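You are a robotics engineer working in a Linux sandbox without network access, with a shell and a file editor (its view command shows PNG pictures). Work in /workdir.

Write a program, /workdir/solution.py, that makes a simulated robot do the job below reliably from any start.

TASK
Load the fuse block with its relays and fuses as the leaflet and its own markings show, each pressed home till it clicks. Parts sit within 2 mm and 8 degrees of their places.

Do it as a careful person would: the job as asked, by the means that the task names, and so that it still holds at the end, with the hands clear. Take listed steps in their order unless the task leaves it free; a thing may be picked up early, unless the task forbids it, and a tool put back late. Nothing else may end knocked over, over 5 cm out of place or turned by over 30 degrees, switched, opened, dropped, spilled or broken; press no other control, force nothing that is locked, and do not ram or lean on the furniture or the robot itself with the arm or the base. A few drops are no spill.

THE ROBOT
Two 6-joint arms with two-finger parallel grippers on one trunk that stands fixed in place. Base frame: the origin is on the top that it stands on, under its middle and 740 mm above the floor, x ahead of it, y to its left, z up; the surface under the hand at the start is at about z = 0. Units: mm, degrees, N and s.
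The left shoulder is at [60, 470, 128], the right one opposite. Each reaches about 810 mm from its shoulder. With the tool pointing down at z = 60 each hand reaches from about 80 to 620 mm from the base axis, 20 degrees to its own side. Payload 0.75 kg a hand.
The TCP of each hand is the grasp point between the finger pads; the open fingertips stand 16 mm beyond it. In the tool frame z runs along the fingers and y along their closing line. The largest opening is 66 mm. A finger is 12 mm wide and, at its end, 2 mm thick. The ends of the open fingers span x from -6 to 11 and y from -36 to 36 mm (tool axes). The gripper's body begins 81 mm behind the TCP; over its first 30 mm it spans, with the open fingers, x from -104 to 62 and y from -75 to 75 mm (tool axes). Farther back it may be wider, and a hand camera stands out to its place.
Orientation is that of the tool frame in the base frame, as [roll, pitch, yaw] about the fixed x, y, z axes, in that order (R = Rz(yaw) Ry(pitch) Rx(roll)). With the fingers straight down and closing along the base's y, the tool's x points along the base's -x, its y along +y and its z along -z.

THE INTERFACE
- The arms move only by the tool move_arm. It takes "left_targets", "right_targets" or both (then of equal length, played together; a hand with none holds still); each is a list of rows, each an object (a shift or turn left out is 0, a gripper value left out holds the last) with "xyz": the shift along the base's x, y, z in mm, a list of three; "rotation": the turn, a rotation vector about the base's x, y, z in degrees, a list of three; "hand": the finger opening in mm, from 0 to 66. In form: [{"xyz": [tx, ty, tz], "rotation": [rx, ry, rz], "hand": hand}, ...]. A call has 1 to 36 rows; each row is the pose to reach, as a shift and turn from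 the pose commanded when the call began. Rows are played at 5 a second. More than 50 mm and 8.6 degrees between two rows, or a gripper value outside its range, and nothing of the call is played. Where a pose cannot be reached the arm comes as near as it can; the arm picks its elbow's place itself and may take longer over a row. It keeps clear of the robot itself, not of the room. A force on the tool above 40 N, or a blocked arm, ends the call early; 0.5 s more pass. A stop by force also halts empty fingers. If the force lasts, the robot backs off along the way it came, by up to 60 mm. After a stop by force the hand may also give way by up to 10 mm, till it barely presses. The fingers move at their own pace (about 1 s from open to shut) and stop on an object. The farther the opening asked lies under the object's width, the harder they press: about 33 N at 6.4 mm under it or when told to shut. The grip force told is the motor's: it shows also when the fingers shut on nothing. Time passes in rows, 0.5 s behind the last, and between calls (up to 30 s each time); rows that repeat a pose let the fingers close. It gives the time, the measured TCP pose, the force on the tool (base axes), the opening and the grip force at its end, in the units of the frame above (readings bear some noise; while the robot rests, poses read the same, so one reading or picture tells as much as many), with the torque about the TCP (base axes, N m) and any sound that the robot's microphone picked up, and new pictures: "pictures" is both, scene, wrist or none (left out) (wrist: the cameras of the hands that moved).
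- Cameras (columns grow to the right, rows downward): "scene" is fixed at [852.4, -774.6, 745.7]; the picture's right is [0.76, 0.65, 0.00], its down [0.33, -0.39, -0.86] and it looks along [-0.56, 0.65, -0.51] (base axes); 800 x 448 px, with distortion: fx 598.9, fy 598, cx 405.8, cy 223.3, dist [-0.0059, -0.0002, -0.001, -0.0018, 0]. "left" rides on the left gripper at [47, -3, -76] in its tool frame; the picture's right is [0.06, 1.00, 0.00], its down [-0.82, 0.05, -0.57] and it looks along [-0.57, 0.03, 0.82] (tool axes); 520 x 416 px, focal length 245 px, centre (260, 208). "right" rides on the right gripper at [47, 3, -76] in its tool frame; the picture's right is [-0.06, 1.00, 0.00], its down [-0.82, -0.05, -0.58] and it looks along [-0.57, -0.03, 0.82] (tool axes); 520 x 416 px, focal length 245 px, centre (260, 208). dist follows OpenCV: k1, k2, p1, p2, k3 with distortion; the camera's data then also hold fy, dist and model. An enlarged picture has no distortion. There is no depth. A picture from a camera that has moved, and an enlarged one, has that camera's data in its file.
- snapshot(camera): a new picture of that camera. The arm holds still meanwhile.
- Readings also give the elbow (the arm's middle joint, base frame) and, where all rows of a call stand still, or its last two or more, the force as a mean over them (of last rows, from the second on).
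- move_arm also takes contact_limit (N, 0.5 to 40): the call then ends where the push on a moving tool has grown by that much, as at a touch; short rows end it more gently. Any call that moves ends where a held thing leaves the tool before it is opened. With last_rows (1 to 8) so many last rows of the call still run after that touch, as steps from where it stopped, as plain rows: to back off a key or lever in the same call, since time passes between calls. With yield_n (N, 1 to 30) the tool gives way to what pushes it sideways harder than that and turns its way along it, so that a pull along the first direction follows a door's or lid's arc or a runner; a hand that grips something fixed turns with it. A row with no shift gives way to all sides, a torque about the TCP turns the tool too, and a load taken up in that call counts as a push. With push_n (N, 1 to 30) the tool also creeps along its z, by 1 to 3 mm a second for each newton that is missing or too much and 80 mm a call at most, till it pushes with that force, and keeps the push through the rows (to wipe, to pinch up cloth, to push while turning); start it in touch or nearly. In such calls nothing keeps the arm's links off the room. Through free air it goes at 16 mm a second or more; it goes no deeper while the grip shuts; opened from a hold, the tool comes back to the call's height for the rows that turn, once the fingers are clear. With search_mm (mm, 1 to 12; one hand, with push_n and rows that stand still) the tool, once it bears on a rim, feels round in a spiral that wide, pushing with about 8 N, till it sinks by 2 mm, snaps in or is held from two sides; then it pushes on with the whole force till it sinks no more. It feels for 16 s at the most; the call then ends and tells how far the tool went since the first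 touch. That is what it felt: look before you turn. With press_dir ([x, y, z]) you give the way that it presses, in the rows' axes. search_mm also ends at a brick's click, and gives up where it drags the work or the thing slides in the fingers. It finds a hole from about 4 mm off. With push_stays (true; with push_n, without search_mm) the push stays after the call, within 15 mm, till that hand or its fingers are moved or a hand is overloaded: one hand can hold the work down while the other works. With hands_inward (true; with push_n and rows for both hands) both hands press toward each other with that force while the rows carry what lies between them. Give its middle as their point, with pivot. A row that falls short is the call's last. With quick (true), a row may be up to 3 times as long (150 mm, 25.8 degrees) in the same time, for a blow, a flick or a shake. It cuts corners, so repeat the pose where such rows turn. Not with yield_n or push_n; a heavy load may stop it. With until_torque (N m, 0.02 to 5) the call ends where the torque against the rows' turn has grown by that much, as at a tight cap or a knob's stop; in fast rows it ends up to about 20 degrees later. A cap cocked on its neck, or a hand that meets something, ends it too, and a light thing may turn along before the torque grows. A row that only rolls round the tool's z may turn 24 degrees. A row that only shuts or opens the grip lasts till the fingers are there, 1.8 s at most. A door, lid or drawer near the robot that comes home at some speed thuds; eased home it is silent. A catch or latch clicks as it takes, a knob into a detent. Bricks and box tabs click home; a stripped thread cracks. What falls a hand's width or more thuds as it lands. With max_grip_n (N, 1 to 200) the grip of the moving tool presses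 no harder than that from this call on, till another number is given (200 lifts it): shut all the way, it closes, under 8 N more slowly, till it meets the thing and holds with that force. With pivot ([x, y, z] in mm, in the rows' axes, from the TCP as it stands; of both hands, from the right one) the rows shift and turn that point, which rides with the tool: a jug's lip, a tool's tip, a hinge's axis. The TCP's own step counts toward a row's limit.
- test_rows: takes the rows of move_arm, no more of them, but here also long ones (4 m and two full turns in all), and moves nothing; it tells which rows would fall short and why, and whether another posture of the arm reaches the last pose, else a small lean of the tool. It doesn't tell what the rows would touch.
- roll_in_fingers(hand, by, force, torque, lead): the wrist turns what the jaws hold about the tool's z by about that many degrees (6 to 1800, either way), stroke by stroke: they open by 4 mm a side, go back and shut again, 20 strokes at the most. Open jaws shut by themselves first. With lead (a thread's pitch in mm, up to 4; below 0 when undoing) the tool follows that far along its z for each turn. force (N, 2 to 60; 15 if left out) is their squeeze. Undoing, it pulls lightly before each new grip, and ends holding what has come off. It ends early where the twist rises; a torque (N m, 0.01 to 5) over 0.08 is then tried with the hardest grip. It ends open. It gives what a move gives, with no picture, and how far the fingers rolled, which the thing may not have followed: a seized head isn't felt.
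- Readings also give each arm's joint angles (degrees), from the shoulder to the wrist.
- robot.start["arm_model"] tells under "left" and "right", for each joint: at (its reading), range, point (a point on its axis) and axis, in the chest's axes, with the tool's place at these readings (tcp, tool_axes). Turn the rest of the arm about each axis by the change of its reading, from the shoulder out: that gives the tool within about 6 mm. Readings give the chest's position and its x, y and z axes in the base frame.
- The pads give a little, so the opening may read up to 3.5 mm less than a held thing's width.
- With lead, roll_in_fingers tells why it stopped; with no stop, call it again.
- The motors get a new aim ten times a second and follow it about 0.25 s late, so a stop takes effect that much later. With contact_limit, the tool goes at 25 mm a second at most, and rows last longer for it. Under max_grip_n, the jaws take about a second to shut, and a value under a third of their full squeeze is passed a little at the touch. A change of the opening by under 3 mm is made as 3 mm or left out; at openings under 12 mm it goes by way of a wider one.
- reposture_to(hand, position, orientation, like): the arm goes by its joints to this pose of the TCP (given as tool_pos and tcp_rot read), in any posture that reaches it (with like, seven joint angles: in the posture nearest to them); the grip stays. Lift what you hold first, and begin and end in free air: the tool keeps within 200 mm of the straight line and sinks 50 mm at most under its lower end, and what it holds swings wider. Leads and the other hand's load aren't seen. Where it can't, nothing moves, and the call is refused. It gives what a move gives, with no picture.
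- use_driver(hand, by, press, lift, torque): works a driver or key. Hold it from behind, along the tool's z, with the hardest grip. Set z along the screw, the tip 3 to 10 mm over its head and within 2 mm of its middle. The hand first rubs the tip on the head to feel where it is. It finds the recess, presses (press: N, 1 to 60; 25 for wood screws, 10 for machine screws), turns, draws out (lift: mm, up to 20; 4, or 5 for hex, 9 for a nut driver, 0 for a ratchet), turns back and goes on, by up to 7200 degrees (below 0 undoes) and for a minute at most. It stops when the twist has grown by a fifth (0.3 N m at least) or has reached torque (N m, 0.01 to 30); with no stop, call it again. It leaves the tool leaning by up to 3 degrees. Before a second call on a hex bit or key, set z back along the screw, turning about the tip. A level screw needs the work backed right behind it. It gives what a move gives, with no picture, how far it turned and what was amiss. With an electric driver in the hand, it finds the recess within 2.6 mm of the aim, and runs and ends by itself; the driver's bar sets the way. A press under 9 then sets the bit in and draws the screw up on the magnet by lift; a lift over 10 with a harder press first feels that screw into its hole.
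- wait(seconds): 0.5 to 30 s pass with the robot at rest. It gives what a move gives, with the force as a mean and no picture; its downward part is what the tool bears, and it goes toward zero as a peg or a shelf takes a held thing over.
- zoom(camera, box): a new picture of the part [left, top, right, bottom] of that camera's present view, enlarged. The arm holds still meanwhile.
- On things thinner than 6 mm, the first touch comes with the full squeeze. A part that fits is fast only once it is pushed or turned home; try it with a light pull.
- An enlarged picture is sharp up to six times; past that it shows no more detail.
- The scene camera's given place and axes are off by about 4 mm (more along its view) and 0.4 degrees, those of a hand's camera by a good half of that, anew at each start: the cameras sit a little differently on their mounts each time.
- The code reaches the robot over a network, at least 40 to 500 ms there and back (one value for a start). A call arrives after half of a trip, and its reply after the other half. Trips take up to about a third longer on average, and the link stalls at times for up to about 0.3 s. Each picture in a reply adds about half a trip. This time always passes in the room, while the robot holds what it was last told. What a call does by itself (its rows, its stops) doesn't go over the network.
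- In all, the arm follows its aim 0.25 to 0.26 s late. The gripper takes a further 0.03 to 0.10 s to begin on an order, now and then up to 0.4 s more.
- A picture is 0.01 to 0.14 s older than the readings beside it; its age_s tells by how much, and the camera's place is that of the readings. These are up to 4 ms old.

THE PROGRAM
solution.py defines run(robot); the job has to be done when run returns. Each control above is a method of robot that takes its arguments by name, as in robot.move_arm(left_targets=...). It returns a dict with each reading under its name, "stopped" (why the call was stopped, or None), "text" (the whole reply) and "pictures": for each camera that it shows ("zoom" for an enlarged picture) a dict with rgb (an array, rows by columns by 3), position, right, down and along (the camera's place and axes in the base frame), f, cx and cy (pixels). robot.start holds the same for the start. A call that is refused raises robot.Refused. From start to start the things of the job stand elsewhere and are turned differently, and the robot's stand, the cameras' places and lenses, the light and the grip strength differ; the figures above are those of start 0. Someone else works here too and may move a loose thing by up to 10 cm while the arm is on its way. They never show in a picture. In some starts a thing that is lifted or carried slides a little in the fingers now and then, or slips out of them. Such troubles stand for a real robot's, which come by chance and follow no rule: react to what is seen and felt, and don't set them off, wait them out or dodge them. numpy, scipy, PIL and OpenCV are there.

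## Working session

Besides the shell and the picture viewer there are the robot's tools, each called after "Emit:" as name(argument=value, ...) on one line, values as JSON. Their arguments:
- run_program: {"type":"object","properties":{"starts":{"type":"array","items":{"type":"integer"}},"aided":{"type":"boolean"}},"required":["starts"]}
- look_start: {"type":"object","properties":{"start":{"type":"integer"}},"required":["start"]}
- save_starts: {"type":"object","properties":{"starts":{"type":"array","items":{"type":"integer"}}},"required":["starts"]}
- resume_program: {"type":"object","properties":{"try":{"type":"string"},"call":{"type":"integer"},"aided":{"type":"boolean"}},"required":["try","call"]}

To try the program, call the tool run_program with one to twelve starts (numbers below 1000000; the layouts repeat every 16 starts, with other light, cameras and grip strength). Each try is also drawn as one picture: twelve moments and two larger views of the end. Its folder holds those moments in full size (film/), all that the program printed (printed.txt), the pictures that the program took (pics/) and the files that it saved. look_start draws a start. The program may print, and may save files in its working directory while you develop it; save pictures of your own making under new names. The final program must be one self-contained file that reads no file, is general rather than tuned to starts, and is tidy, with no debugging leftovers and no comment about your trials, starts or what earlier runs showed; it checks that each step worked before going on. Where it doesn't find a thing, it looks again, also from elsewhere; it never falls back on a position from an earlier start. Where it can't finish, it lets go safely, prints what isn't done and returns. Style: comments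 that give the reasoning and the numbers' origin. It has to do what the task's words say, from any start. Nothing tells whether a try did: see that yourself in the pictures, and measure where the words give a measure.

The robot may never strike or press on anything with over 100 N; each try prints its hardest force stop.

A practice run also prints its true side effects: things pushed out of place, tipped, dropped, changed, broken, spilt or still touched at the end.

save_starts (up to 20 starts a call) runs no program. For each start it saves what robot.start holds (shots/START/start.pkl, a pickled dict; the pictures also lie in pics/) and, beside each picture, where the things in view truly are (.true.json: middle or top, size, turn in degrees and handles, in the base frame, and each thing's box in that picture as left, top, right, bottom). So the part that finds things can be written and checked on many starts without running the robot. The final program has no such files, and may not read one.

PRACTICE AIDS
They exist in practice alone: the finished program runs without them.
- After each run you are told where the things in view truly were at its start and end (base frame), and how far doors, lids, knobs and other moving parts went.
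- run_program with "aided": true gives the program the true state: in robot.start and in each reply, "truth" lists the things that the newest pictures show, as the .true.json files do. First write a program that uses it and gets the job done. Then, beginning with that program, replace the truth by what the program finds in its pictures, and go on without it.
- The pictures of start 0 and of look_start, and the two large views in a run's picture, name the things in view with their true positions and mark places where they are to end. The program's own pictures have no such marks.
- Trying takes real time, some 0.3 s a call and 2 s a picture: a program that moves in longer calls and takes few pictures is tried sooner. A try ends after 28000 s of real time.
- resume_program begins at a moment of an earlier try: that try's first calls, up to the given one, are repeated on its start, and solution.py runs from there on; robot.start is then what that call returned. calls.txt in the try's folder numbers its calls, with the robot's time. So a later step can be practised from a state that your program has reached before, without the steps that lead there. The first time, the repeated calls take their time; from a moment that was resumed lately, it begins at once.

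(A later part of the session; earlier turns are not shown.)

```bash
cd /workdir && sed -n 900,1310p solution.py
```

```text
    """How far the fingers are from pointing straight down, in degrees."""
    return np.degrees(np.arccos(np.clip(-T[2, 2], -1, 1)))


class Bench:
    """What stands where, and which grips that leaves room for."""

    def __init__(self, arms):
        self.arms = arms
        self.loose = {}  # for each socket, its part's pose, while it is known and in no hand
        self.unread = set()  # the sockets whose parts were last found by their outline alone
        self.tumbled_at = []  # the places where such parts were laid down
        self.colours = {part: COLOURS[part.colour] for part in PARTS}  # until they are seen in this light
        self.pockets = []  # (kind, pose) of the pockets in which parts were found
        self.done = set()
        self.failed = []  # (arm, tool pose) of the grips that did not work
        self.leaflet = LEAFLET
        self.spare = 15  # kept between the robot and a hand at a lying part, whose place is 10 mm uncertain

    def note(self, part, T, colour):
        """Takes in a part that was read in a tray, unless one is known to be there; pockets are 40 apart."""
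        socket = next((s for s in SOCKETS if s.part == part and s not in self.done and s not in self.loose), None)
        if socket is None or any(np.hypot(*(T - other)[:2, 3]) < 22 for other in self.loose.values()):
            return
        self.forget(T)
        self.loose[socket], self.colours[part] = T, colour
        self.pockets.append((part.kind, T))

    def forget(self, pocket):
        self.pockets = [(kind, P) for kind, P in self.pockets if np.hypot(*(P - pocket)[:2, 3]) > 22]

    def parts(self):
        return [*((s.part, seat(s)) for s in self.done), *((s.part, T) for s, T in self.loose.items())]

    def tops(self, points, margin=0):
        """The height of what stands under each point."""
        spans = [corners(part.kind, T) for part, T in self.parts()]
        B = np.array([*FIXTURES,
                      *((0, self.leaflet + back + 200, LEAFLET_END, 200, 20 + 2 * back) for back in range(0, 140, 10)),
                      *((*P.mean(0)[:2], *np.ptp(P, axis=0)[:2] / 2, P[:, 2].max()) for P in spans)])
        return ((abs(np.array(points)[:, None, :2] - B[:, :2]) < B[:, 2:4] + margin).all(2) * B[:, 4]).max(1)

    def floor(self, point, margin=0):
        """The height of what a part at this point lies on; none lies on the leaflet."""
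        return self.tops([point], margin)[0] if point[1] + margin < self.leaflet else 0

    def room(self, T, points, margin):
        P = apply(T, points)
        return (P[:, 2] - self.tops(P, margin)).min()

    def allows(self, arm, T, spare=20, opening=66):
        """Whether the arm can come down to the tool pose T, the last 25 mm straight."""
        return (max(arm.stretch(T), arm.stretch(shift(0, 0, 25) @ T)) < STRETCH - 6
                and arm.clear_of_robot(apply(T, np.vstack([BODY, finger_points(opening)])), spare)
                and self.room(T, BODY, 8) > 3
                and all(arm.posture(P) is not None for P in (T, arm.within_reach(at_height(T, max(T[2, 3], 130))))))

    def rested(self, kind, T, eye):
        """A lying part's pose, slid along the line of sight, where it is 8 mm uncertain, onto what is under it."""
        P, sight = corners(kind, T), T[:3, 3] - eye
        gap = P[:, 2].min() - self.floor(P.mean(0))
        return shift(*sight * -gap / sight[2]) @ T if abs(gap) < 8 and not standing(T) else T

    def fit_grip(self, kind, R, ends):
        """The deepest grip with the turn R that suits the part's poses at both ends, and the fingers' opening."""
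        width = abs(R[:3, 1]) @ kind.size
        # Next to a wall the fingers may have room only off the part's middle.
        depths, asides = kind.body * np.array([.5, .25, .75, .1, .9]), [0]
        if abs(R[2, 1]) > .5:  # by its ends
            depths, asides = [width / 2], [0, -6, 6]
        if any(map(standing, ends)):
            # The fingers cross the part's axis half way down the grip, so that a push does not turn it.
            depth = (kind.stored - TRAY_TOP - 4.5 - 6 * np.sin(np.radians(lean(R)))) / 2
            depths = [depth] if all(map(standing, ends)) else [depth, depth + 3, depth + 6]
        for opening in (min(width + 20, 66), width + 12, width + 7):
            found, fingers = [], finger_points(width, opening)
            for depth, aside in product(depths, asides):
                grip = shift(0, 0, -depth) @ R @ shift(aside, 0, 10 - TIP)
                # A standing part leaves the fingertips 4.5 mm to spare; beside a lying one they all but touch.
                lack = max(((4.5 if standing(T) else 1) - self.room(T @ grip, fingers, 1)) / -(T @ grip)[2, 2] for T in ends)
                grip = grip @ shift(0, 0, -max(lack, 0))
                # A finger that leans sideways may still cross a neighbour, and would hook it in its hollow.
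                free = all(self.room(T @ grip, fingers, 1 + 12 * abs((T @ grip)[2, 1])) > 0 for T in ends)
                found.append((pad_area(kind, grip) * free, grip))
            area, grip = max(found, key=lambda f: f[0])
            if area > LEAST_AREA:
                return grip, opening
        return None, None

    def transfers(self, kind, source, goal, inserting=False):
        """The ways to bring a part from source to goal with one grip, the most upright first."""
        ends, ranked = [T for T in (source, goal) if T is not None], []
        for tilt, R in GRIPS:
            steepest = max(lean(T @ R) for T in ends)
            for arm in self.arms if steepest < 56 else ():
                # At a socket the camera is on the shoulder's side, whence it sees the deck and the part's top.
                if inserting and not (-22 < tilt and angle(R, arm.down(tilt)) < 1):
                    continue
                blind = not -110 < tilt <= 50  # the camera does not see the part's top
                if goal is None:  # leaning back now, the hand can tumble it farther
                    cost = steepest + abs(20 - np.degrees(np.arcsin((source @ R)[2, 0]))) * 2
                elif blind and standing(goal):
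                    continue
                else:
                    cost = steepest ** 2 / 30 + 8 * (arm.shoulder()[0] * source[0, 3] < 0) + 40 * blind
                stretch = max(arm.stretch(T @ R) for T in ends)
                if stretch > STRETCH + 30:
                    continue
                cost += max(stretch - 555, 0) ** 2 / 100  # over its last 40 mm the arm is ever harder to steer
                for other, T in self.failed:  # neither that grip again, nor soon one with its closing line
                    if np.linalg.norm((T - source)[:3, 3]) < 40:
                        cost += 30 * (other is arm and angle(T, source @ R) < 7) + 15 * (abs(T[:, 1] @ source @ R[:, 1]) > .9)
                ranked.append((cost, arm, R))
        for _, arm, R in sorted(ranked, key=lambda r: r[0]):
            grip, opening = self.fit_grip(kind, R, ends)
            if opening and all(self.allows(arm, T @ grip, 0 if standing(source) else self.spare, opening) for T in ends):
                yield Transfer(arm, grip, opening, goal)

    def direct(self, socket, source):
        return self.transfers(socket.part.kind, source, seat(socket), inserting=True)

    def empty_pockets(self, kind):
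        """The poses in which a part of this kind could be stood in a pocket, the right way round first."""
        empty = [P for k, P in self.pockets
                 if k == kind and all(np.hypot(*(P - T)[:2, 3]) > 30 for T in self.loose.values())]
        turns = (0, 90, 270, 180) if kind.size[0] == kind.size[1] else (0, 180)
        return [P @ turn('z', yaw) for yaw in turns for P in empty]

    def bare_spots(self, point, distance=0):
        """Places on the bench where a hand has room all round; first those so far from the point."""
        spots = [p for p, ahead in zip(SPOTS, apply(self.arms[0].block, SPOTS))
                 if ahead[0] > 110 and apart(ahead, (0, 0)) > 200 and self.tops([p], 40)[0] == 0
                 and all(apart(p, arm.shoulder()) > 230 for arm in self.arms)]
        return sorted(spots, key=lambda p: abs(apart(p, point) - distance))

    def lying_poses(self, kind, source):
        """Poses on the bare bench to which a part can be carried, on the side on which it lies now."""
        sides = sorted(ON_ITS_SIDES, key=lambda R: -R[2, :3] @ source[2, :3])[:1 if abs(source[2, 2]) < .7 else 4]
        return [at_height(shift(*p) @ turn('z', yaw) @ R @ shift(0, 0, kind.body / 2), abs(R[2, :3]) @ kind.size / 2)
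                for p in self.bare_spots(source[:3, 3]) for R in sides for yaw in range(0, 360, 45)]

    def routes(self, socket, source):
        """The first moves by which a part can come to its socket, those of the shortest routes first."""
        kind, self.leaflet = socket.part.kind, LEAFLET
        if abs(source[0, 3]) < LEAFLET_END:  # then the leaflet stands farther back than the part lies
            self.leaflet = max(LEAFLET, corners(kind, source)[:, 1].max() + 20)
        if socket in self.unread:  # its blades may be at either end
            yield from self.transfers(kind._replace(size=(*kind.size[:2], 2 * kind.size[2] - kind.body)), source, None)
            return
        if source[2, 2] > .75:
            yield from self.direct(socket, source)
        pockets = [P for P in self.empty_pockets(kind) if not standing(source) or angle(P, source) > 45
                   or np.linalg.norm((P - source)[:3, 3]) > 15]
        leans = [next((lean(way.grip) for way in self.direct(socket, P)), 90) for P in pockets]
        if min(leans, default=90) == 90:  # the socket itself is blocked
            return
        by_pocket = (way for i in np.argsort(leans, kind='stable') for way in self.transfers(kind, source, pockets[i]))
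        by_bench = self.by_bench(kind, source, pockets)
        # To stand a lying part up the hand leans by 45 degrees, which takes the open bench.
        crowded = not standing(source) and self.tops([middle_of(kind, source)], 35)[0] > 0
        for ways in (by_bench, by_pocket) if crowded else (by_pocket, by_bench):
            yield from ways

    def by_bench(self, kind, source, pockets):
        for lying in self.lying_poses(kind, source) if any(self.transfers(kind, source, None)) else ():
            if any(self.transfers(kind, source, lying)) and any(any(self.transfers(kind, lying, P)) for P in pockets):
                yield from self.transfers(kind, source, lying)

    def next_of(self, waiting, arm):
        """Which of these sockets to load now: one whose part leaves room for the others.  The arm at work
        goes on if it can, with its farthest socket, so that its camera hangs over empty ones."""
        def first_way(socket):
            source = self.loose.pop(socket)
            way = next(self.direct(socket, source), None)
            self.loose[socket] = source
            return way

        ways = {s: first_way(s) for s in waiting if s in self.loose}
        ready = sorted((s for s in ways if ways[s]),
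                       key=lambda s: (ways[s].arm is not arm, s.u * np.sign(ways[s].arm.shoulder()[0])))
        for socket in ready:
            self.done.add(socket)
            harmless = all(first_way(other) for other in ready if other != socket)
            self.done.remove(socket)
            if harmless:
                return socket
        return (ready or waiting)[0]


# ------------------------------------------------------ getting about and finding

CLEAR = 88  # all that hangs from a hand travels at this height, 15 over the seated relays
GOOD_FACE = .75  # the right word explains over 0.85 of the contrast
GOOD_OUTLINE = .62  # a lying part correlates by 0.9, one with its blades up by 0.7, other patches by under 0.6


class Scout:
    """Moves the arms over the bench and finds out where things are."""

    def __init__(self, robot):
        self.robot = robot
        self.arms = [Arm(robot, 'left'), Arm(robot, 'right')]
        self.arm = None  # the one that is at work
        self.bench = Bench(self.arms)

    def use(self, arm):
        """Only one arm works at a time, so that they cannot meet.  With None, both rest."""
        if arm is not self.arm:
            if self.arm is not None:
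                self.arm.park()
            self.arm = arm
            if arm is not None:
                arm.anchor()

    def travel(self, T, hand=None):
        """Goes over everything to T, or to above it."""
        arm = self.arm
        hanging = 38 if arm.holds() else TIP  # a held relay's blades end 38 mm under the TCP
        height = CLEAR + max(hanging, *(-(BODY @ P[2, :3]).min() for P in (arm.tool(), T)))
        arm.rise(height)
        posture = arm.posture(T)
        if posture is not None and (abs(posture - arm.q).max() > 1.75 or angle(arm.tool(), T) > 75):
            arm.swing(arm.inverse(arm.aloft(T), posture))
            arm.move(arm.aloft(T), at_height(T, max(T[2, 3], height)), hand=hand)
        else:
            here = arm.tool()
            arm.move(at_height(here, max(here[2, 3], height)), at_height(T, max(T[2, 3], height)), hand=hand)

    def overlook(self, point, distance, arms=None):
        """Brings the point into the upper third of a hand's picture, which the fingers leave free.
        Tells whether an arm gets there."""
        for arm in arms or sorted(self.arms, key=lambda arm: np.linalg.norm(arm.shoulder() - point)):
            sight = apply(arm.mount, np.array([0, -.41, .91]) * distance)
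            for tilt in (*range(0, 61, 5), -10, -20, -30):
                T = shift(*point) @ arm.down(tilt) @ shift(*-sight)
                if self.bench.allows(arm, at_height(T, max(T[2, 3], CLEAR + TIP))):
                    self.use(arm)
                    self.travel(T, hand=66)
                    return True
        return False

    # ---- the block

    def sight_block(self, camera, off_degrees):
        """The block's pose in the base frame, if this camera shows it.  Its axes may be so far off."""
        whole = View(self.robot.snapshot(camera=camera)['pictures'][camera])
        middle, eye = (250, 0), shift(*whole.given[:3, 3])  # the middle of the bench that both arms reach

        def enlarged(point, radius):
            box = whole.box(inv(whole.given), point, radius)
            return View(self.robot.zoom(camera=camera, box=box)['pictures']['zoom'])

        for guess in search_block(enlarged((*middle, DECK), 260), middle, 280):
            view = enlarged(apply(guess, DECK_MIDDLE), 130)
            T, letters = fit_deck(view, rough_deck(view, inv(view.given) @ guess), 10, off_degrees)
            if letters >= 12:  # a wrong guess gets next to none of the 45
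                block = view.given @ T
                levelling = pose(aligned(block, 2)[:3, :3] @ block[:3, :3].T)  # any slant is the camera's
                return at_height(eye @ levelling @ inv(eye) @ block, 0)
        return None

    def lookouts(self):
        """Takes each hand to a few places high over the bench, first that of the arm nearer the scene camera."""
        eye = self.robot.start['pictures']['scene']['position']
        for arm in sorted(self.arms, key=lambda arm: apart(arm.shoulder(), eye)):
            self.use(arm)
            side = np.sign(arm.shoulder()[1])
            for x, y in ((170, 100), (300, 80), (200, -20), (330, 400)):
                arm.move(shift(x, y * side, 245) @ turn('z', 90 * side) @ turn('x', 180), hand=66)
                yield arm

    def find_block(self):
        """The block's pose in the base frame.  The scene camera tells it best, but an arm may stand in its way."""
        sightings = chain([self.sight_block('scene', 1)],
                          (self.sight_block('scene', 1) for _ in self.lookouts()),
                          (self.sight_block(arm.side, 4) for arm in self.lookouts()))
        for block in sightings:
            if block is not None:
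                return block
        raise Trouble('the fuse block was not found')

    def see_block(self, rough=False):
        """Corrects the arm's idea of its pose by a picture of the deck, and tells whether it could."""
        arm = self.arm
        view, T = arm.look(), inv(arm.camera())
        aside = [T @ shift(u, v, 0) for u in (-10, 0, 10) for v in (-10, 0, 10) if u or v]
        # Guesses, and how many letters have to agree; from a guess that lies aside, two may do so by chance.
        rounds = [([rough_deck(view, T)], 10)] if rough else [([T], 2), (aside, 3)]
        off = (15, 4) if rough else (3, .7)
        for guesses, least in rounds:
            T, letters = max((fit_deck(view, guess, *off) for guess in guesses), key=lambda fit: fit[1])
            if letters >= least:
                arm.learn(inv(T))
                return True
        return False

    def calibrate(self, arm):
        """Two good views of the deck, from two postures."""
        side, good = np.sign(arm.shoulder()[0]), 0
        for u, v, distance in ((50, -15, 210), (80, -15, 170), (20, -30, 200), (60, -45, 190), (90, 0, 220), (0, 0, 180)):
            good += self.overlook((side * u, v, DECK), distance, [arm]) and self.see_block(rough=True)
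            if good == 2:
                return
        raise Trouble(f'the {arm.side} camera could not read the block')

    # ---- the parts

    def survey(self, tray):
        """Reads the parts that stand in a tray, half of it to a picture."""
        if not self.overlook((*tray, 38), 190):
            return
        found = []
        for middle in np.add(tray, [(0, -55), (0, 55)]):
            found += spot_parts(self.arm.look((*middle, 38), 70), inv(self.arm.camera()), middle, (70, 75))
        for _, part, T, colour in sorted(found, key=lambda f: -f[0]):
            self.bench.note(part, T, colour)

    def measure(self, part, T, reach, slant=1.):
        """A part's pose, from a close picture of where it should be; None if it isn't there."""
        view, camera = self.arm.look(T[:3, 3], 16 + reach), self.arm.camera()
        # Its turn about the upright is open by 5 degrees, its slant by the given figure.
        spread = np.r_[8, 8, 8, np.maximum(5 * abs(T[2, :3]), slant)]
        seen, share = read_face(view, match_face(view, [inv(camera) @ T], part, reach, reach / 2), part, spread)
        return camera @ seen if share > GOOD_FACE else None

    def look_for(self, part, *where):
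        """A picture in which the parts that are accounted for have lost their colours, and its T."""
        view, T, known = self.arm.look(*where), inv(self.arm.camera()), self.bench.parts()
        if dull(part) or part.colour == 'yellow':  # the brass in the cartridges' sockets would mislead
            known += [(s.part, at_height(seat(s), CARTRIDGE.mouth)) for s in SOCKETS if s.part.kind == CARTRIDGE]
        for other, P in known:
            view.paint_out(T, corners(other.kind, P, 3))
        return view, T

    def scan(self, part, middle):
        """Points near middle at which the part may lie, by its colour, as (score, point)."""
        if not self.overlook(middle, 240):
            return []
        view, T = self.look_for(part)
        # Its middle is about 10 mm over what it lies on: the bench, a tray or the deck.
        spots = [spot for z in (10, 30, 50)
                 for spot in spot_colour(view, T, part.kind.size[1], self.bench.colours[part], (*middle[:2], z))]
        if dull(part):  # on a tray only its blades stand out, and half as much as a body would
            spots += [(2 * score, p) for score, p in spot_colour(view, T, 4, COLOURS['brass'], (*middle[:2], 30))]
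        return [(score, p) for score, p in spots if abs(self.bench.floor(p, -4) + 10 - p[2]) < 12]

    def outline(self, part, point):
        """How well a patch near the point has the part's colour and outline, and a pose that fits it."""
        if not self.overlook(point, 170):
            return 0, None
        view, T = self.look_for(part, point, 50)
        for _ in range(2):  # what it lies on is known only once its place is
            floor = (*point[:2], self.bench.floor(point))
            score, P = match_outline(view, T, part.kind, self.bench.colours[part], floor, dull(part) and floor[2] > 10)
            point = middle_of(part.kind, P)
        return score, P

    def read_at(self, part, point, reach, expected):
        """The part's pose if its lettering shows within reach of the point.  Tried are the expected poses, the
        level ones, and leaning ones that face the camera within 30 degrees, as they do from one side or other."""
        view, camera = self.arm.look(point, reach + 22), self.arm.camera()
        frontal = pose(Rot.align_vectors([camera[:3, 3] - point], [(0, 0, 1)])[0].as_matrix())
        leans = [frontal] + [frontal @ turn('z', side) @ turn('x', 30) for side in range(0, 360, 60)]
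        turns = [R for yaw in (turn('z', yaw) for yaw in range(0, 360, 8))
                 for R in (yaw, *(yaw @ side for side in ON_ITS_SIDES), *(leaning @ yaw for leaning in leans))]
        poses = [inv(camera) @ T for T in expected + [shift(*point) @ R @ shift(0, 0, part.kind.body / 2) for R in turns]]
        matches = match_face(view, [T for T in poses if facing(T) > .25], part, reach, 5 + reach / 3)
        # The same word, or one much like it, also stands on the deck and on other parts.  A match has to keep
        # away from these; by the camera's whole error if it reads the same, and the same way round.
        words = np.array([(u, v, DECK, 6, 18 if text == part.text else 6) for text, u, v in LABELS]
                         + [(*apply(P, (0, other.lift, 0)), 14, 14) for other, P in self.bench.parts()])
        pixels = view.project(inv(camera), words[:, :3])
        matches = [(score, T) for score, T in matches
                   if (apart(pixels, view.project(T, (0, part.lift, 0))) * T[2, 3] / view.f
                       > words[:, 4 if (camera @ T)[0, 0] > .8 else 3]).all()]
        seen, share = read_face(view, matches, part, (10, 10, 10, 8, 8, 8))
        middle = middle_of(part.kind, camera @ seen)
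        buried = middle[2] < self.bench.floor(middle, -10) - 10
        return camera @ seen if share > .82 and not buried else None

    def viewpoints(self, point):
        """Takes a camera to six sides of the point in turn, as far as the arms reach."""
        unseen = list(range(0, 360, 60))
        for arm in sorted(self.arms, key=lambda arm: arm is not self.arm):
            views = []
            for yaw in unseen:
                # From 90 mm aside the point shows between the open fingers.
                T = at_height(shift(*point) @ turn('z', yaw) @ shift(90, 0, 0) @ turn('x', 180), CLEAR + TIP)
                if self.bench.allows(arm, T) and self.bench.room(T, finger_points(66), 10) > 10:
                    views.append((arm.posture(T)[5], yaw, T))
            for _, yaw, T in sorted(views, key=lambda v: v[0]):
                self.use(arm)
                self.travel(T, hand=66)
                unseen.remove(yaw)
                if apart(point, DECK_MIDDLE) < 200:
                    self.see_block(rough=True)
                yield arm.camera()[:3, 3]

    def walk_round(self, part, point, reach):
        """The part's pose if it can be read near the point from any side."""
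        sightings = []
        for eye in self.viewpoints(point):
            found = self.read_at(part, point, reach, sightings)
            if found is not None:
                # One picture leaves open which way a leaning top is tipped; a second from elsewhere tells.
                both = [self.bench.rested(part.kind, settled(P), eye) for P in (found, twin(found, eye))]
                sure = [P for P in both if any(angle(P, other) < 15 for other in sightings)]
                sightings = sorted(sure or sightings + both, key=lambda P: not level(P))
                if sure:
                    break
        return sightings[0] if sightings else None
```

```bash
cd /workdir && sed -n 1310,1705p solution.py
```

```text
        return sightings[0] if sightings else None

    def examine(self, socket, point, reach):
        """Notes the pose of the socket's part if it is near the point."""
        part = socket.part
        score, shape = self.outline(part, point)
        # Where the hand itself has laid a part, a poorer likeness is enough.
        likely = score > GOOD_OUTLINE - .12 * any(apart(point, p) < 45 for p in self.bench.tumbled_at)
        if likely:
            point = middle_of(part.kind, shape)
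        found = self.walk_round(part, point, reach)
        if found is not None:
            # With the wrist rolled round, the camera is up to 10 mm off; the view from above is truer.
            better = (point - middle_of(part.kind, found)) * (score > .8)
            self.bench.loose[socket] = shift(*better[:2], 0) @ found if np.hypot(*better[:2]) < 16 else found
        elif likely:
            self.bench.loose[socket] = shape
            self.bench.unread.add(socket)

    def check_lean(self, socket):
        """A part that fell back into its pocket may lean there by 20 degrees, yet pass for upright from above."""
        upright = self.bench.loose.pop(socket)
        found = self.walk_round(socket.part, middle_of(socket.part.kind, upright), 14)
        if found is None or angle(found, upright) > 45:
            found = upright
        self.bench.loose[socket] = shift(*(upright - found)[:2, 3], 0) @ found

    def search_by_colour(self, socket, middles):
        """Follows up the six likeliest patches that show round these points."""
        tried = []
        for _, point in sorted((spot for p in middles for spot in self.scan(socket.part, p)), key=lambda s: -s[0]):
            if socket not in self.bench.loose and len(tried) < 6 and all(apart(point, p) > 20 for p in tried):
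                tried.append(point)
                self.examine(socket, point, 14)

    def search(self, socket, hint):
        """Finds the socket's part: in a tray, round the hint where it was lost, then all over the bench."""
        bench = self.bench
        bench.unread.discard(socket)
        for tray in TRAYS:
            if socket not in bench.loose and (hint is None or apart(hint, tray) < 160):
                self.survey(tray)
        if socket in bench.loose:
            return self.check_lean(socket)
        # On a tray a white part shows by its lettering alone, and so does a black one on the block.
        if hint is not None and bench.floor(hint, 15) > 0:
            self.examine(socket, np.r_[hint[:2], min(bench.floor(hint, 15), CUBE.mouth) + 12], 32)
        # A picture covers 110 mm along u and 400 along v, and a part may bounce by 160.
        if socket not in bench.loose and hint is not None:
            self.search_by_colour(socket, np.r_[hint[:2], 10] + [(-110, 0, 0), (0, 50, 0), (0, -50, 0), (110, 0, 0)])
        if socket not in bench.loose:
            self.search_by_colour(socket, [(u, v, 10) for v in (0, -200) for u in range(-440, 441, 110)])
        if socket not in bench.loose:
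            raise Trouble('it was not found')


# ----------------------------------------------------------------------- the job

class Job(Scout):
    """Handles the parts, one at a time."""

    def __init__(self, robot):
        super().__init__(robot)
        self.hold = None  # the held part's pose in the tool's frame, where it is known
        self.jammed = set()  # the sockets whose parts have to come out again

    def plan(self, socket, source):
        for transfer in self.bench.routes(socket, source):
            self.use(transfer.arm)
            transfer = transfer._replace(grip=self.arm.centred(transfer.grip))
            if not any(self.arm.meets_robot(T @ transfer.grip) for T in (source, transfer.goal) if T is not None):
                return transfer
        self.bench.loose[socket] = source
        raise Trouble('no arm can take it where it lies')

    def pick(self, part, source, transfer):
        """Takes the part up, after checking in close pictures that the fingers are round it."""
        arm, grip, opening, goal = transfer
        self.bench.failed.append((arm, source @ grip))  # until it has worked
        # A lying part may be only 9 mm high, so there the fingertips go on down till they touch.
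        bottom, leeway = (0, .25) if standing(source) else (-3, 1.3)
        self.travel(shift(0, 0, 25) @ above(source @ grip, 35), hand=opening)
        arm.move(above(source @ grip, 35), step=15)
        for attempt in range(8):
            if goal is not None and facing(inv(arm.camera()) @ source) > .15:
                seen = self.measure(part, source, 12 if attempt == 0 else 5, 1 if level(source) else 5)
                if seen is None and attempt == 0:
                    raise Trouble('it is not where it was seen')
                source = source if seen is None else settled(seen)
            high = (arm.tool() - source @ grip)[2, 3]
            miss = np.r_[(arm.tool() - above(source @ grip, high))[:2, 3], high]
            closing = arm.tool()[:2, 1]
            if high < 3 and not standing(source):  # a wall may hold the hand aside, but the fingers are round it
                miss[:2] -= miss[:2] @ closing * closing
            if abs(miss).max() < 1.8 + leeway * attempt and abs(miss[:2] @ closing) < 1.5 + .2 * attempt:
                break
            # The fingertips pass the top only when they are well in line.
            height = bottom if np.hypot(*miss[:2]) < (2.5 if high > 12 else 5) and high < 28 else 24
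            arm.move(above(source @ grip, height), step=6, contact_limit=20)
            high = (arm.tool() - source @ grip)[2, 3]
            if arm.halted and high > 4:  # a fingertip has landed on something, so this is the deepest grip
                grip = inv(source) @ above(source @ grip, high)
                if pad_area(part.kind, grip) < LEAST_AREA / 2:
                    raise Trouble('something is in the way of the fingers')
        else:
            if goal is not None:
                raise Trouble('the fingers could not be brought round it')
        self.hold = None if goal is None else inv(arm.tool()) @ source
        gently = not (standing(source) and level(source))  # out of its pocket, a finger may shut against a wall
        arm.fingers(0, 14 if gently else 200)
        for _ in range(3):
            if gently and arm.gap > abs(grip[:3, 1]) @ part.kind.size + 3:  # a fingertip has caught on a pocket's edge
                arm.move(shift(0, 0, 2) @ arm.tool(), step=1)
        if not (self.gripped(part.kind) if goal is not None and standing(goal) else arm.holds()):
            arm.fingers(opening)
            raise Trouble('the fingers did not close on it')
        self.bench.failed.pop()
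        if not arm.off_centre and not gently:
            self.measure_held(part)
        arm.move(shift(0, 0, 20) @ arm.tool(), step=8)
        if gently:
            arm.fingers(0)
        if not arm.holds():
            raise Trouble('it did not come up with the hand')

    def gripped(self, kind):
        return abs(self.arm.gap + 1 - abs(self.hold[1, :2]) @ kind.size[:2]) < 3  # the pads give by about 1 mm

    def measure_held(self, part):
        """Brings the hold up to date, and tells whether it could.  The pads leave a part
        free only to slide between them and to turn about their closing line."""
        arm = self.arm
        if not self.gripped(part.kind):
            self.hold = None
            raise Trouble('it slipped in the fingers')
        view = arm.look(apply(arm.tool(), self.hold[:3, 3]), 24)
        square = aligned(self.hold, 1)
        closing = abs(square[1, :3]) > .5
        spread = np.r_[np.where(closing, 3, 6), np.where(closing, 8, .4)]
        for swings, drops, reach in (((0,), (0,), 5), (range(-48, 49, 6), (0, 12), 12)):
            guesses = [inv(arm.mount) @ shift(0, 0, 8) @ turn('y', swing) @ shift(0, 0, -8) @ square @ shift(0, 0, -drop)
                       for swing in swings for drop in drops]
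            matches = match_face(view, [T for T in guesses if facing(T) > .05], part, reach, reach / 2)
            seen, share = read_face(view, matches, part, spread)
            if share > .85:
                break
        if share > GOOD_FACE:
            self.hold = arm.mount @ seen
            arm.off_centre.append(np.clip(self.hold[1, 3], -6, 6))
        return share > GOOD_FACE

    def check_hold(self, part):
        """As measure_held, which may fail only where the camera grazes the part's top."""
        if not self.measure_held(part) and facing(inv(self.arm.mount) @ self.hold) > .3:
            self.hold = None
            raise Trouble('its top no longer shows between the fingers')

    def tips(self, kind, goal):
        """Where the held part's lower end is, from where it is to be."""
        end = (0, 0, -kind.size[2])
        return apply(self.arm.tool() @ self.hold, end) - apply(goal, end)

    def align(self, part, expected, seen=None):
        """Brings the part's lower end 4 mm over an opening, whose chamfer catches 1 mm to each side.
        Unless the opening itself has been seen, the hand takes its bearings from the deck."""
        entry = expected if seen is None else seen
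        for attempt in range(8):
            if seen is None:
                self.see_block()
            self.check_hold(part)
            if self.bench.room(expected @ inv(self.hold), BODY, 5) < 8:  # it has yet to sink so far
                raise Trouble('it slid so far that the hand has no room')
            miss = self.tips(part.kind, entry)
            if np.hypot(*miss[:2]) < .8 + .15 * attempt and miss[2] < 7:
                return
            height = 4 if miss[2] < 25 and np.hypot(*miss[:2]) < 5 else 18
            self.arm.move(shift(0, 0, height) @ entry @ inv(self.hold), step=8)
        if np.linalg.norm(self.tips(part.kind, entry) - (0, 0, 4)) > 4:
            raise Trouble('it could not be brought over the opening')

    def release(self, opening):
        """The aim stays put while the fingers open: 5 N are enough to draw a fuse out again."""
        self.arm.fingers(opening)
        self.arm.move(shift(0, 0, 22) @ self.arm.tool(), step=8)

    # ---- into the socket

    def insert(self, socket):
        """Starts the held part in its socket and pushes."""
        arm, part, kind = self.arm, socket.part, socket.part.kind
        entry = at_height(seat(socket), kind.mouth + kind.size[2])
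        self.travel(entry @ inv(self.hold))
        self.robot.clicked = False
        for _ in range(4):
            self.align(part, entry)
            arm.push_down(kind.push, search_mm=3)
            if self.robot.clicked or self.press_held(part, entry):
                return
            arm.move(shift(0, 0, 6 - self.tips(kind, entry)[2]) @ arm.tool(), step=8)
        raise Trouble('its blades did not find the slots')

    def press_held(self, part, entry):
        """Presses the held part home if its blades are in the slots, and tells whether they are.
        The push has slid them 1.5 mm to the slots' far end, and a part that leans by 4 degrees does
        not click.  So they are eased back to the middle, and the hand presses from straight over them."""
        arm, depth = self.arm, self.tips(part.kind, entry)[2]
        arm.move(shift(0, 0, depth + 2) @ entry @ inv(self.hold), step=3)
        for _ in range(3):
            self.see_block()
            self.measure_held(part)
            tips = self.tips(part.kind, entry)
            if tips[2] > -1.5 or np.hypot(*tips[:2]) > 3:
                return False
            arm.press(shift(*tips[:2], min(tips[2], depth)) @ entry @ inv(self.hold))
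            if self.robot.clicked:
                break
        return True

    def press_top(self, socket):
        """Presses a started part home with the shut fingertips, which cannot jam it sideways."""
        arm = self.arm
        R = arm.tool()[:3, :3]
        edge = np.clip(23 * R[2, 0], -4, 4)  # brings their lower edge near its middle
        top = arm.centred(seat(socket) @ pose(R) @ shift(edge, 0, -TIP))
        arm.move(shift(0, 0, 30) @ top)
        arm.fingers(0)
        for height in (14, 9):
            arm.move(shift(0, 0, height) @ top, step=8)
            self.see_block()
        arm.move(top, step=3)
        arm.press(top)
        arm.move(shift(0, 0, 22) @ arm.tool(), step=8)
        arm.fingers(socket.part.kind.size[1] + 15)

    def make_sure(self, socket):
        """From just above a part in its socket: presses it until it has clicked and is seen to be down."""
        clicked_before = False
        for presses_left in (2, 1, 0):
            self.see_block()
            seen = self.measure(socket.part, shift(0, 0, 2) @ seat(socket), 8, slant=2)
            if seen is None or not in_socket(socket, seen):
                raise Trouble('it does not stand in its socket')
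            proud = (seen - seat(socket))[2, 3]
            # Before the click it stands 3 mm proud, and the camera tells that within 1.3 mm.
            if proud < 2.3 and self.robot.clicked or proud < 1.5 and clicked_before:
                return
            if presses_left:
                clicked_before, self.robot.clicked = clicked_before or self.robot.clicked, False
                self.press_top(socket)
        self.jammed.add(socket)
        raise Trouble('it would not click home')

    # ---- anywhere else, to take it afresh

    def stand(self, part, pocket):
        """Stands the held part in an empty pocket; gives its pose there."""
        arm, kind = self.arm, part.kind
        # From just over the other parts, the pocket is brought 30 degrees up the picture, past the held part.
        over = at_height(pocket, CUBE.stored + 8 + kind.size[2]) @ inv(self.hold)
        camera, mouth = over @ arm.mount, np.r_[pocket[:2, 3], TRAY_TOP]
        ray, way = (camera @ turn('x', 30))[:3, 2], mouth - camera[:3, 3]
        aside = shift(*(way - ray * way[2] / ray[2])) @ over
        self.travel(aside)
        arm.move(aside, step=15)
        view = arm.look(mouth, 44)
        entry = at_height(find_pocket(view, inv(arm.camera()), kind, pocket), TRAY_TOP + kind.size[2])
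        arm.move(at_height(entry @ inv(self.hold), over[2, 3]), step=15)
        self.align(part, at_height(pocket, entry[2, 3]), entry)
        for _ in range(2):  # the blades go in first, then the body
            arm.push_down(9, search_mm=5)
            tips = self.tips(kind, entry)
            if tips[2] < kind.stored - entry[2, 3] + 2:
                break
        if tips[2] > (kind.stored - entry[2, 3]) / 2 or np.hypot(*tips[:2]) > 12:
            self.bench.forget(pocket)
            raise Trouble('it did not go into the pocket')
        placed = arm.tool() @ self.hold
        self.release(arm.gap + 10)
        return at_height(aligned(placed, 2), kind.stored)

    def lay_down(self, T):
        """Lowers the held part from 12 mm over the tool pose T till it touches, and lets it go."""
        self.travel(T)
        self.arm.move(shift(0, 0, 12) @ T, step=10)
        self.arm.push_down(3, rows=10)
        self.release(min(self.arm.gap + 16, 66))

    def tumble(self):
        """Lays down a part whose lettering is hidden, with the hand far over, so that it falls on a side."""
        arm = self.arm
        for spot in self.bench.bare_spots(arm.shoulder(), 380):  # there the arm can look from all sides
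            for yaw in (0, 45, -45, 90, -90):
                T = shift(*spot[:2], 26) @ turn('z', yaw) @ arm.down(50)
                if self.bench.allows(arm, T) and not arm.meets_robot(T):
                    self.bench.tumbled_at.append(spot)
                    return self.lay_down(T)
        raise Trouble('there is no room to lay it down')

    def put_down(self, socket, goal):
        """Frees the hand: at the goal, or without one in a pocket or on the bench."""
        arm, part = self.arm, socket.part
        if goal is None and self.hold is not None:
            goal = next((P for P in self.bench.empty_pockets(part.kind)
                         if lean(P @ inv(self.hold)) < 56 and self.bench.allows(arm, P @ inv(self.hold))), None)
        if goal is None:
            self.tumble()
        elif standing(goal):
            self.bench.loose[socket] = self.stand(part, goal)
        else:
            self.lay_down(goal @ inv(self.hold))
            self.bench.loose[socket] = goal

    # ---- all of it

    def advance(self, socket, source):
        """Takes the part one move toward its seat.  Most need only one."""
        part, self.robot.clicked = socket.part, False
        transfer = self.plan(socket, source)
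        if in_socket(socket, source) and socket not in self.jammed:
            self.travel(source @ transfer.grip, hand=transfer.opening)
            self.arm.move(shift(0, 0, 22) @ source @ transfer.grip, step=10)
        else:
            self.pick(part, source, transfer)
            self.jammed.discard(socket)
            if transfer.goal is None or not in_socket(socket, transfer.goal):
                return self.put_down(socket, transfer.goal)
            self.insert(socket)
            self.release(part.kind.size[1] + 15)
        self.make_sure(socket)
        self.bench.done.add(socket)

    def attempt(self, socket, step, *arguments):
        """Takes a step, and tells whether it worked out."""
        try:
            step(socket, *arguments)
            return True
        except (Trouble, self.robot.Refused) as trouble:
            print(f'{name(socket.part)}: {trouble}')
            return False

    def load(self, sockets):
        """Loads these sockets.  After each move the hand is empty, and a part that got away is looked for
        at once, so that the hands can keep clear of it.  A lying part takes up to three moves."""
        bench, patience = self.bench, dict.fromkeys(sockets, 9)
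        while waiting := [s for s in sockets if s not in bench.done and patience[s] > 0]:
            socket, hint = bench.next_of(waiting, self.arm), None
            if socket in bench.loose:
                patience[socket] -= 1 if self.attempt(socket, self.advance, bench.loose.pop(socket)) else 2
                for _ in range(3):
                    if self.arm.holds() and not self.attempt(socket, self.put_down, None):
                        self.hold = None  # so that it goes on the bench
                if self.arm.holds():
                    raise Trouble('the hand could not be freed')
                hint = self.arm.tool()[:3, 3]
            if socket not in bench.done and socket not in bench.loose and not self.attempt(socket, self.search, hint):
                patience[socket] = 0

    def run(self):
        for arm in (*self.arms, None):  # out of the scene camera's view
            self.use(arm)
        block = self.find_block()
        for arm in self.arms:
            arm.block = block
        for arm in sorted(self.arms, key=lambda arm: -arm.shoulder()[0]):
            self.calibrate(arm)
        for tray in TRAYS[::-1]:
            self.survey(tray)
        for kind in STEPS:
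            self.load([s for s in SOCKETS if s.part.kind == kind])
        # With the trays empty, a part that fell among others may lie free.  So what is left is looked
        # for afresh, and now the hand may go as near to the robot's foot as the robot lets it.
        self.bench.loose.clear()
        self.bench.spare = 0
        self.load(SOCKETS)

    def let_go(self):
        """Lowers a part that is still held till it rests on whatever is under it, 80 mm to a call."""
        if self.arm is not None and self.arm.holds():
            for _ in range(int(self.arm.tool()[2, 3] / 80) + 1):
                self.arm.push_down(3, rows=25)
            self.release(min(self.arm.gap + 10, 66))

    def withdraw(self):
        self.use(None)


def run(robot):
    job = Job(Listening(robot))
    for stage in (job.run, job.let_go, job.withdraw):
        try:
            stage()
        except (Trouble, robot.Refused) as trouble:
            print(trouble)
    for socket in SOCKETS:
        if socket not in job.bench.done:
            print(f'Not done: the {name(socket.part)} is not home in its socket.')
```

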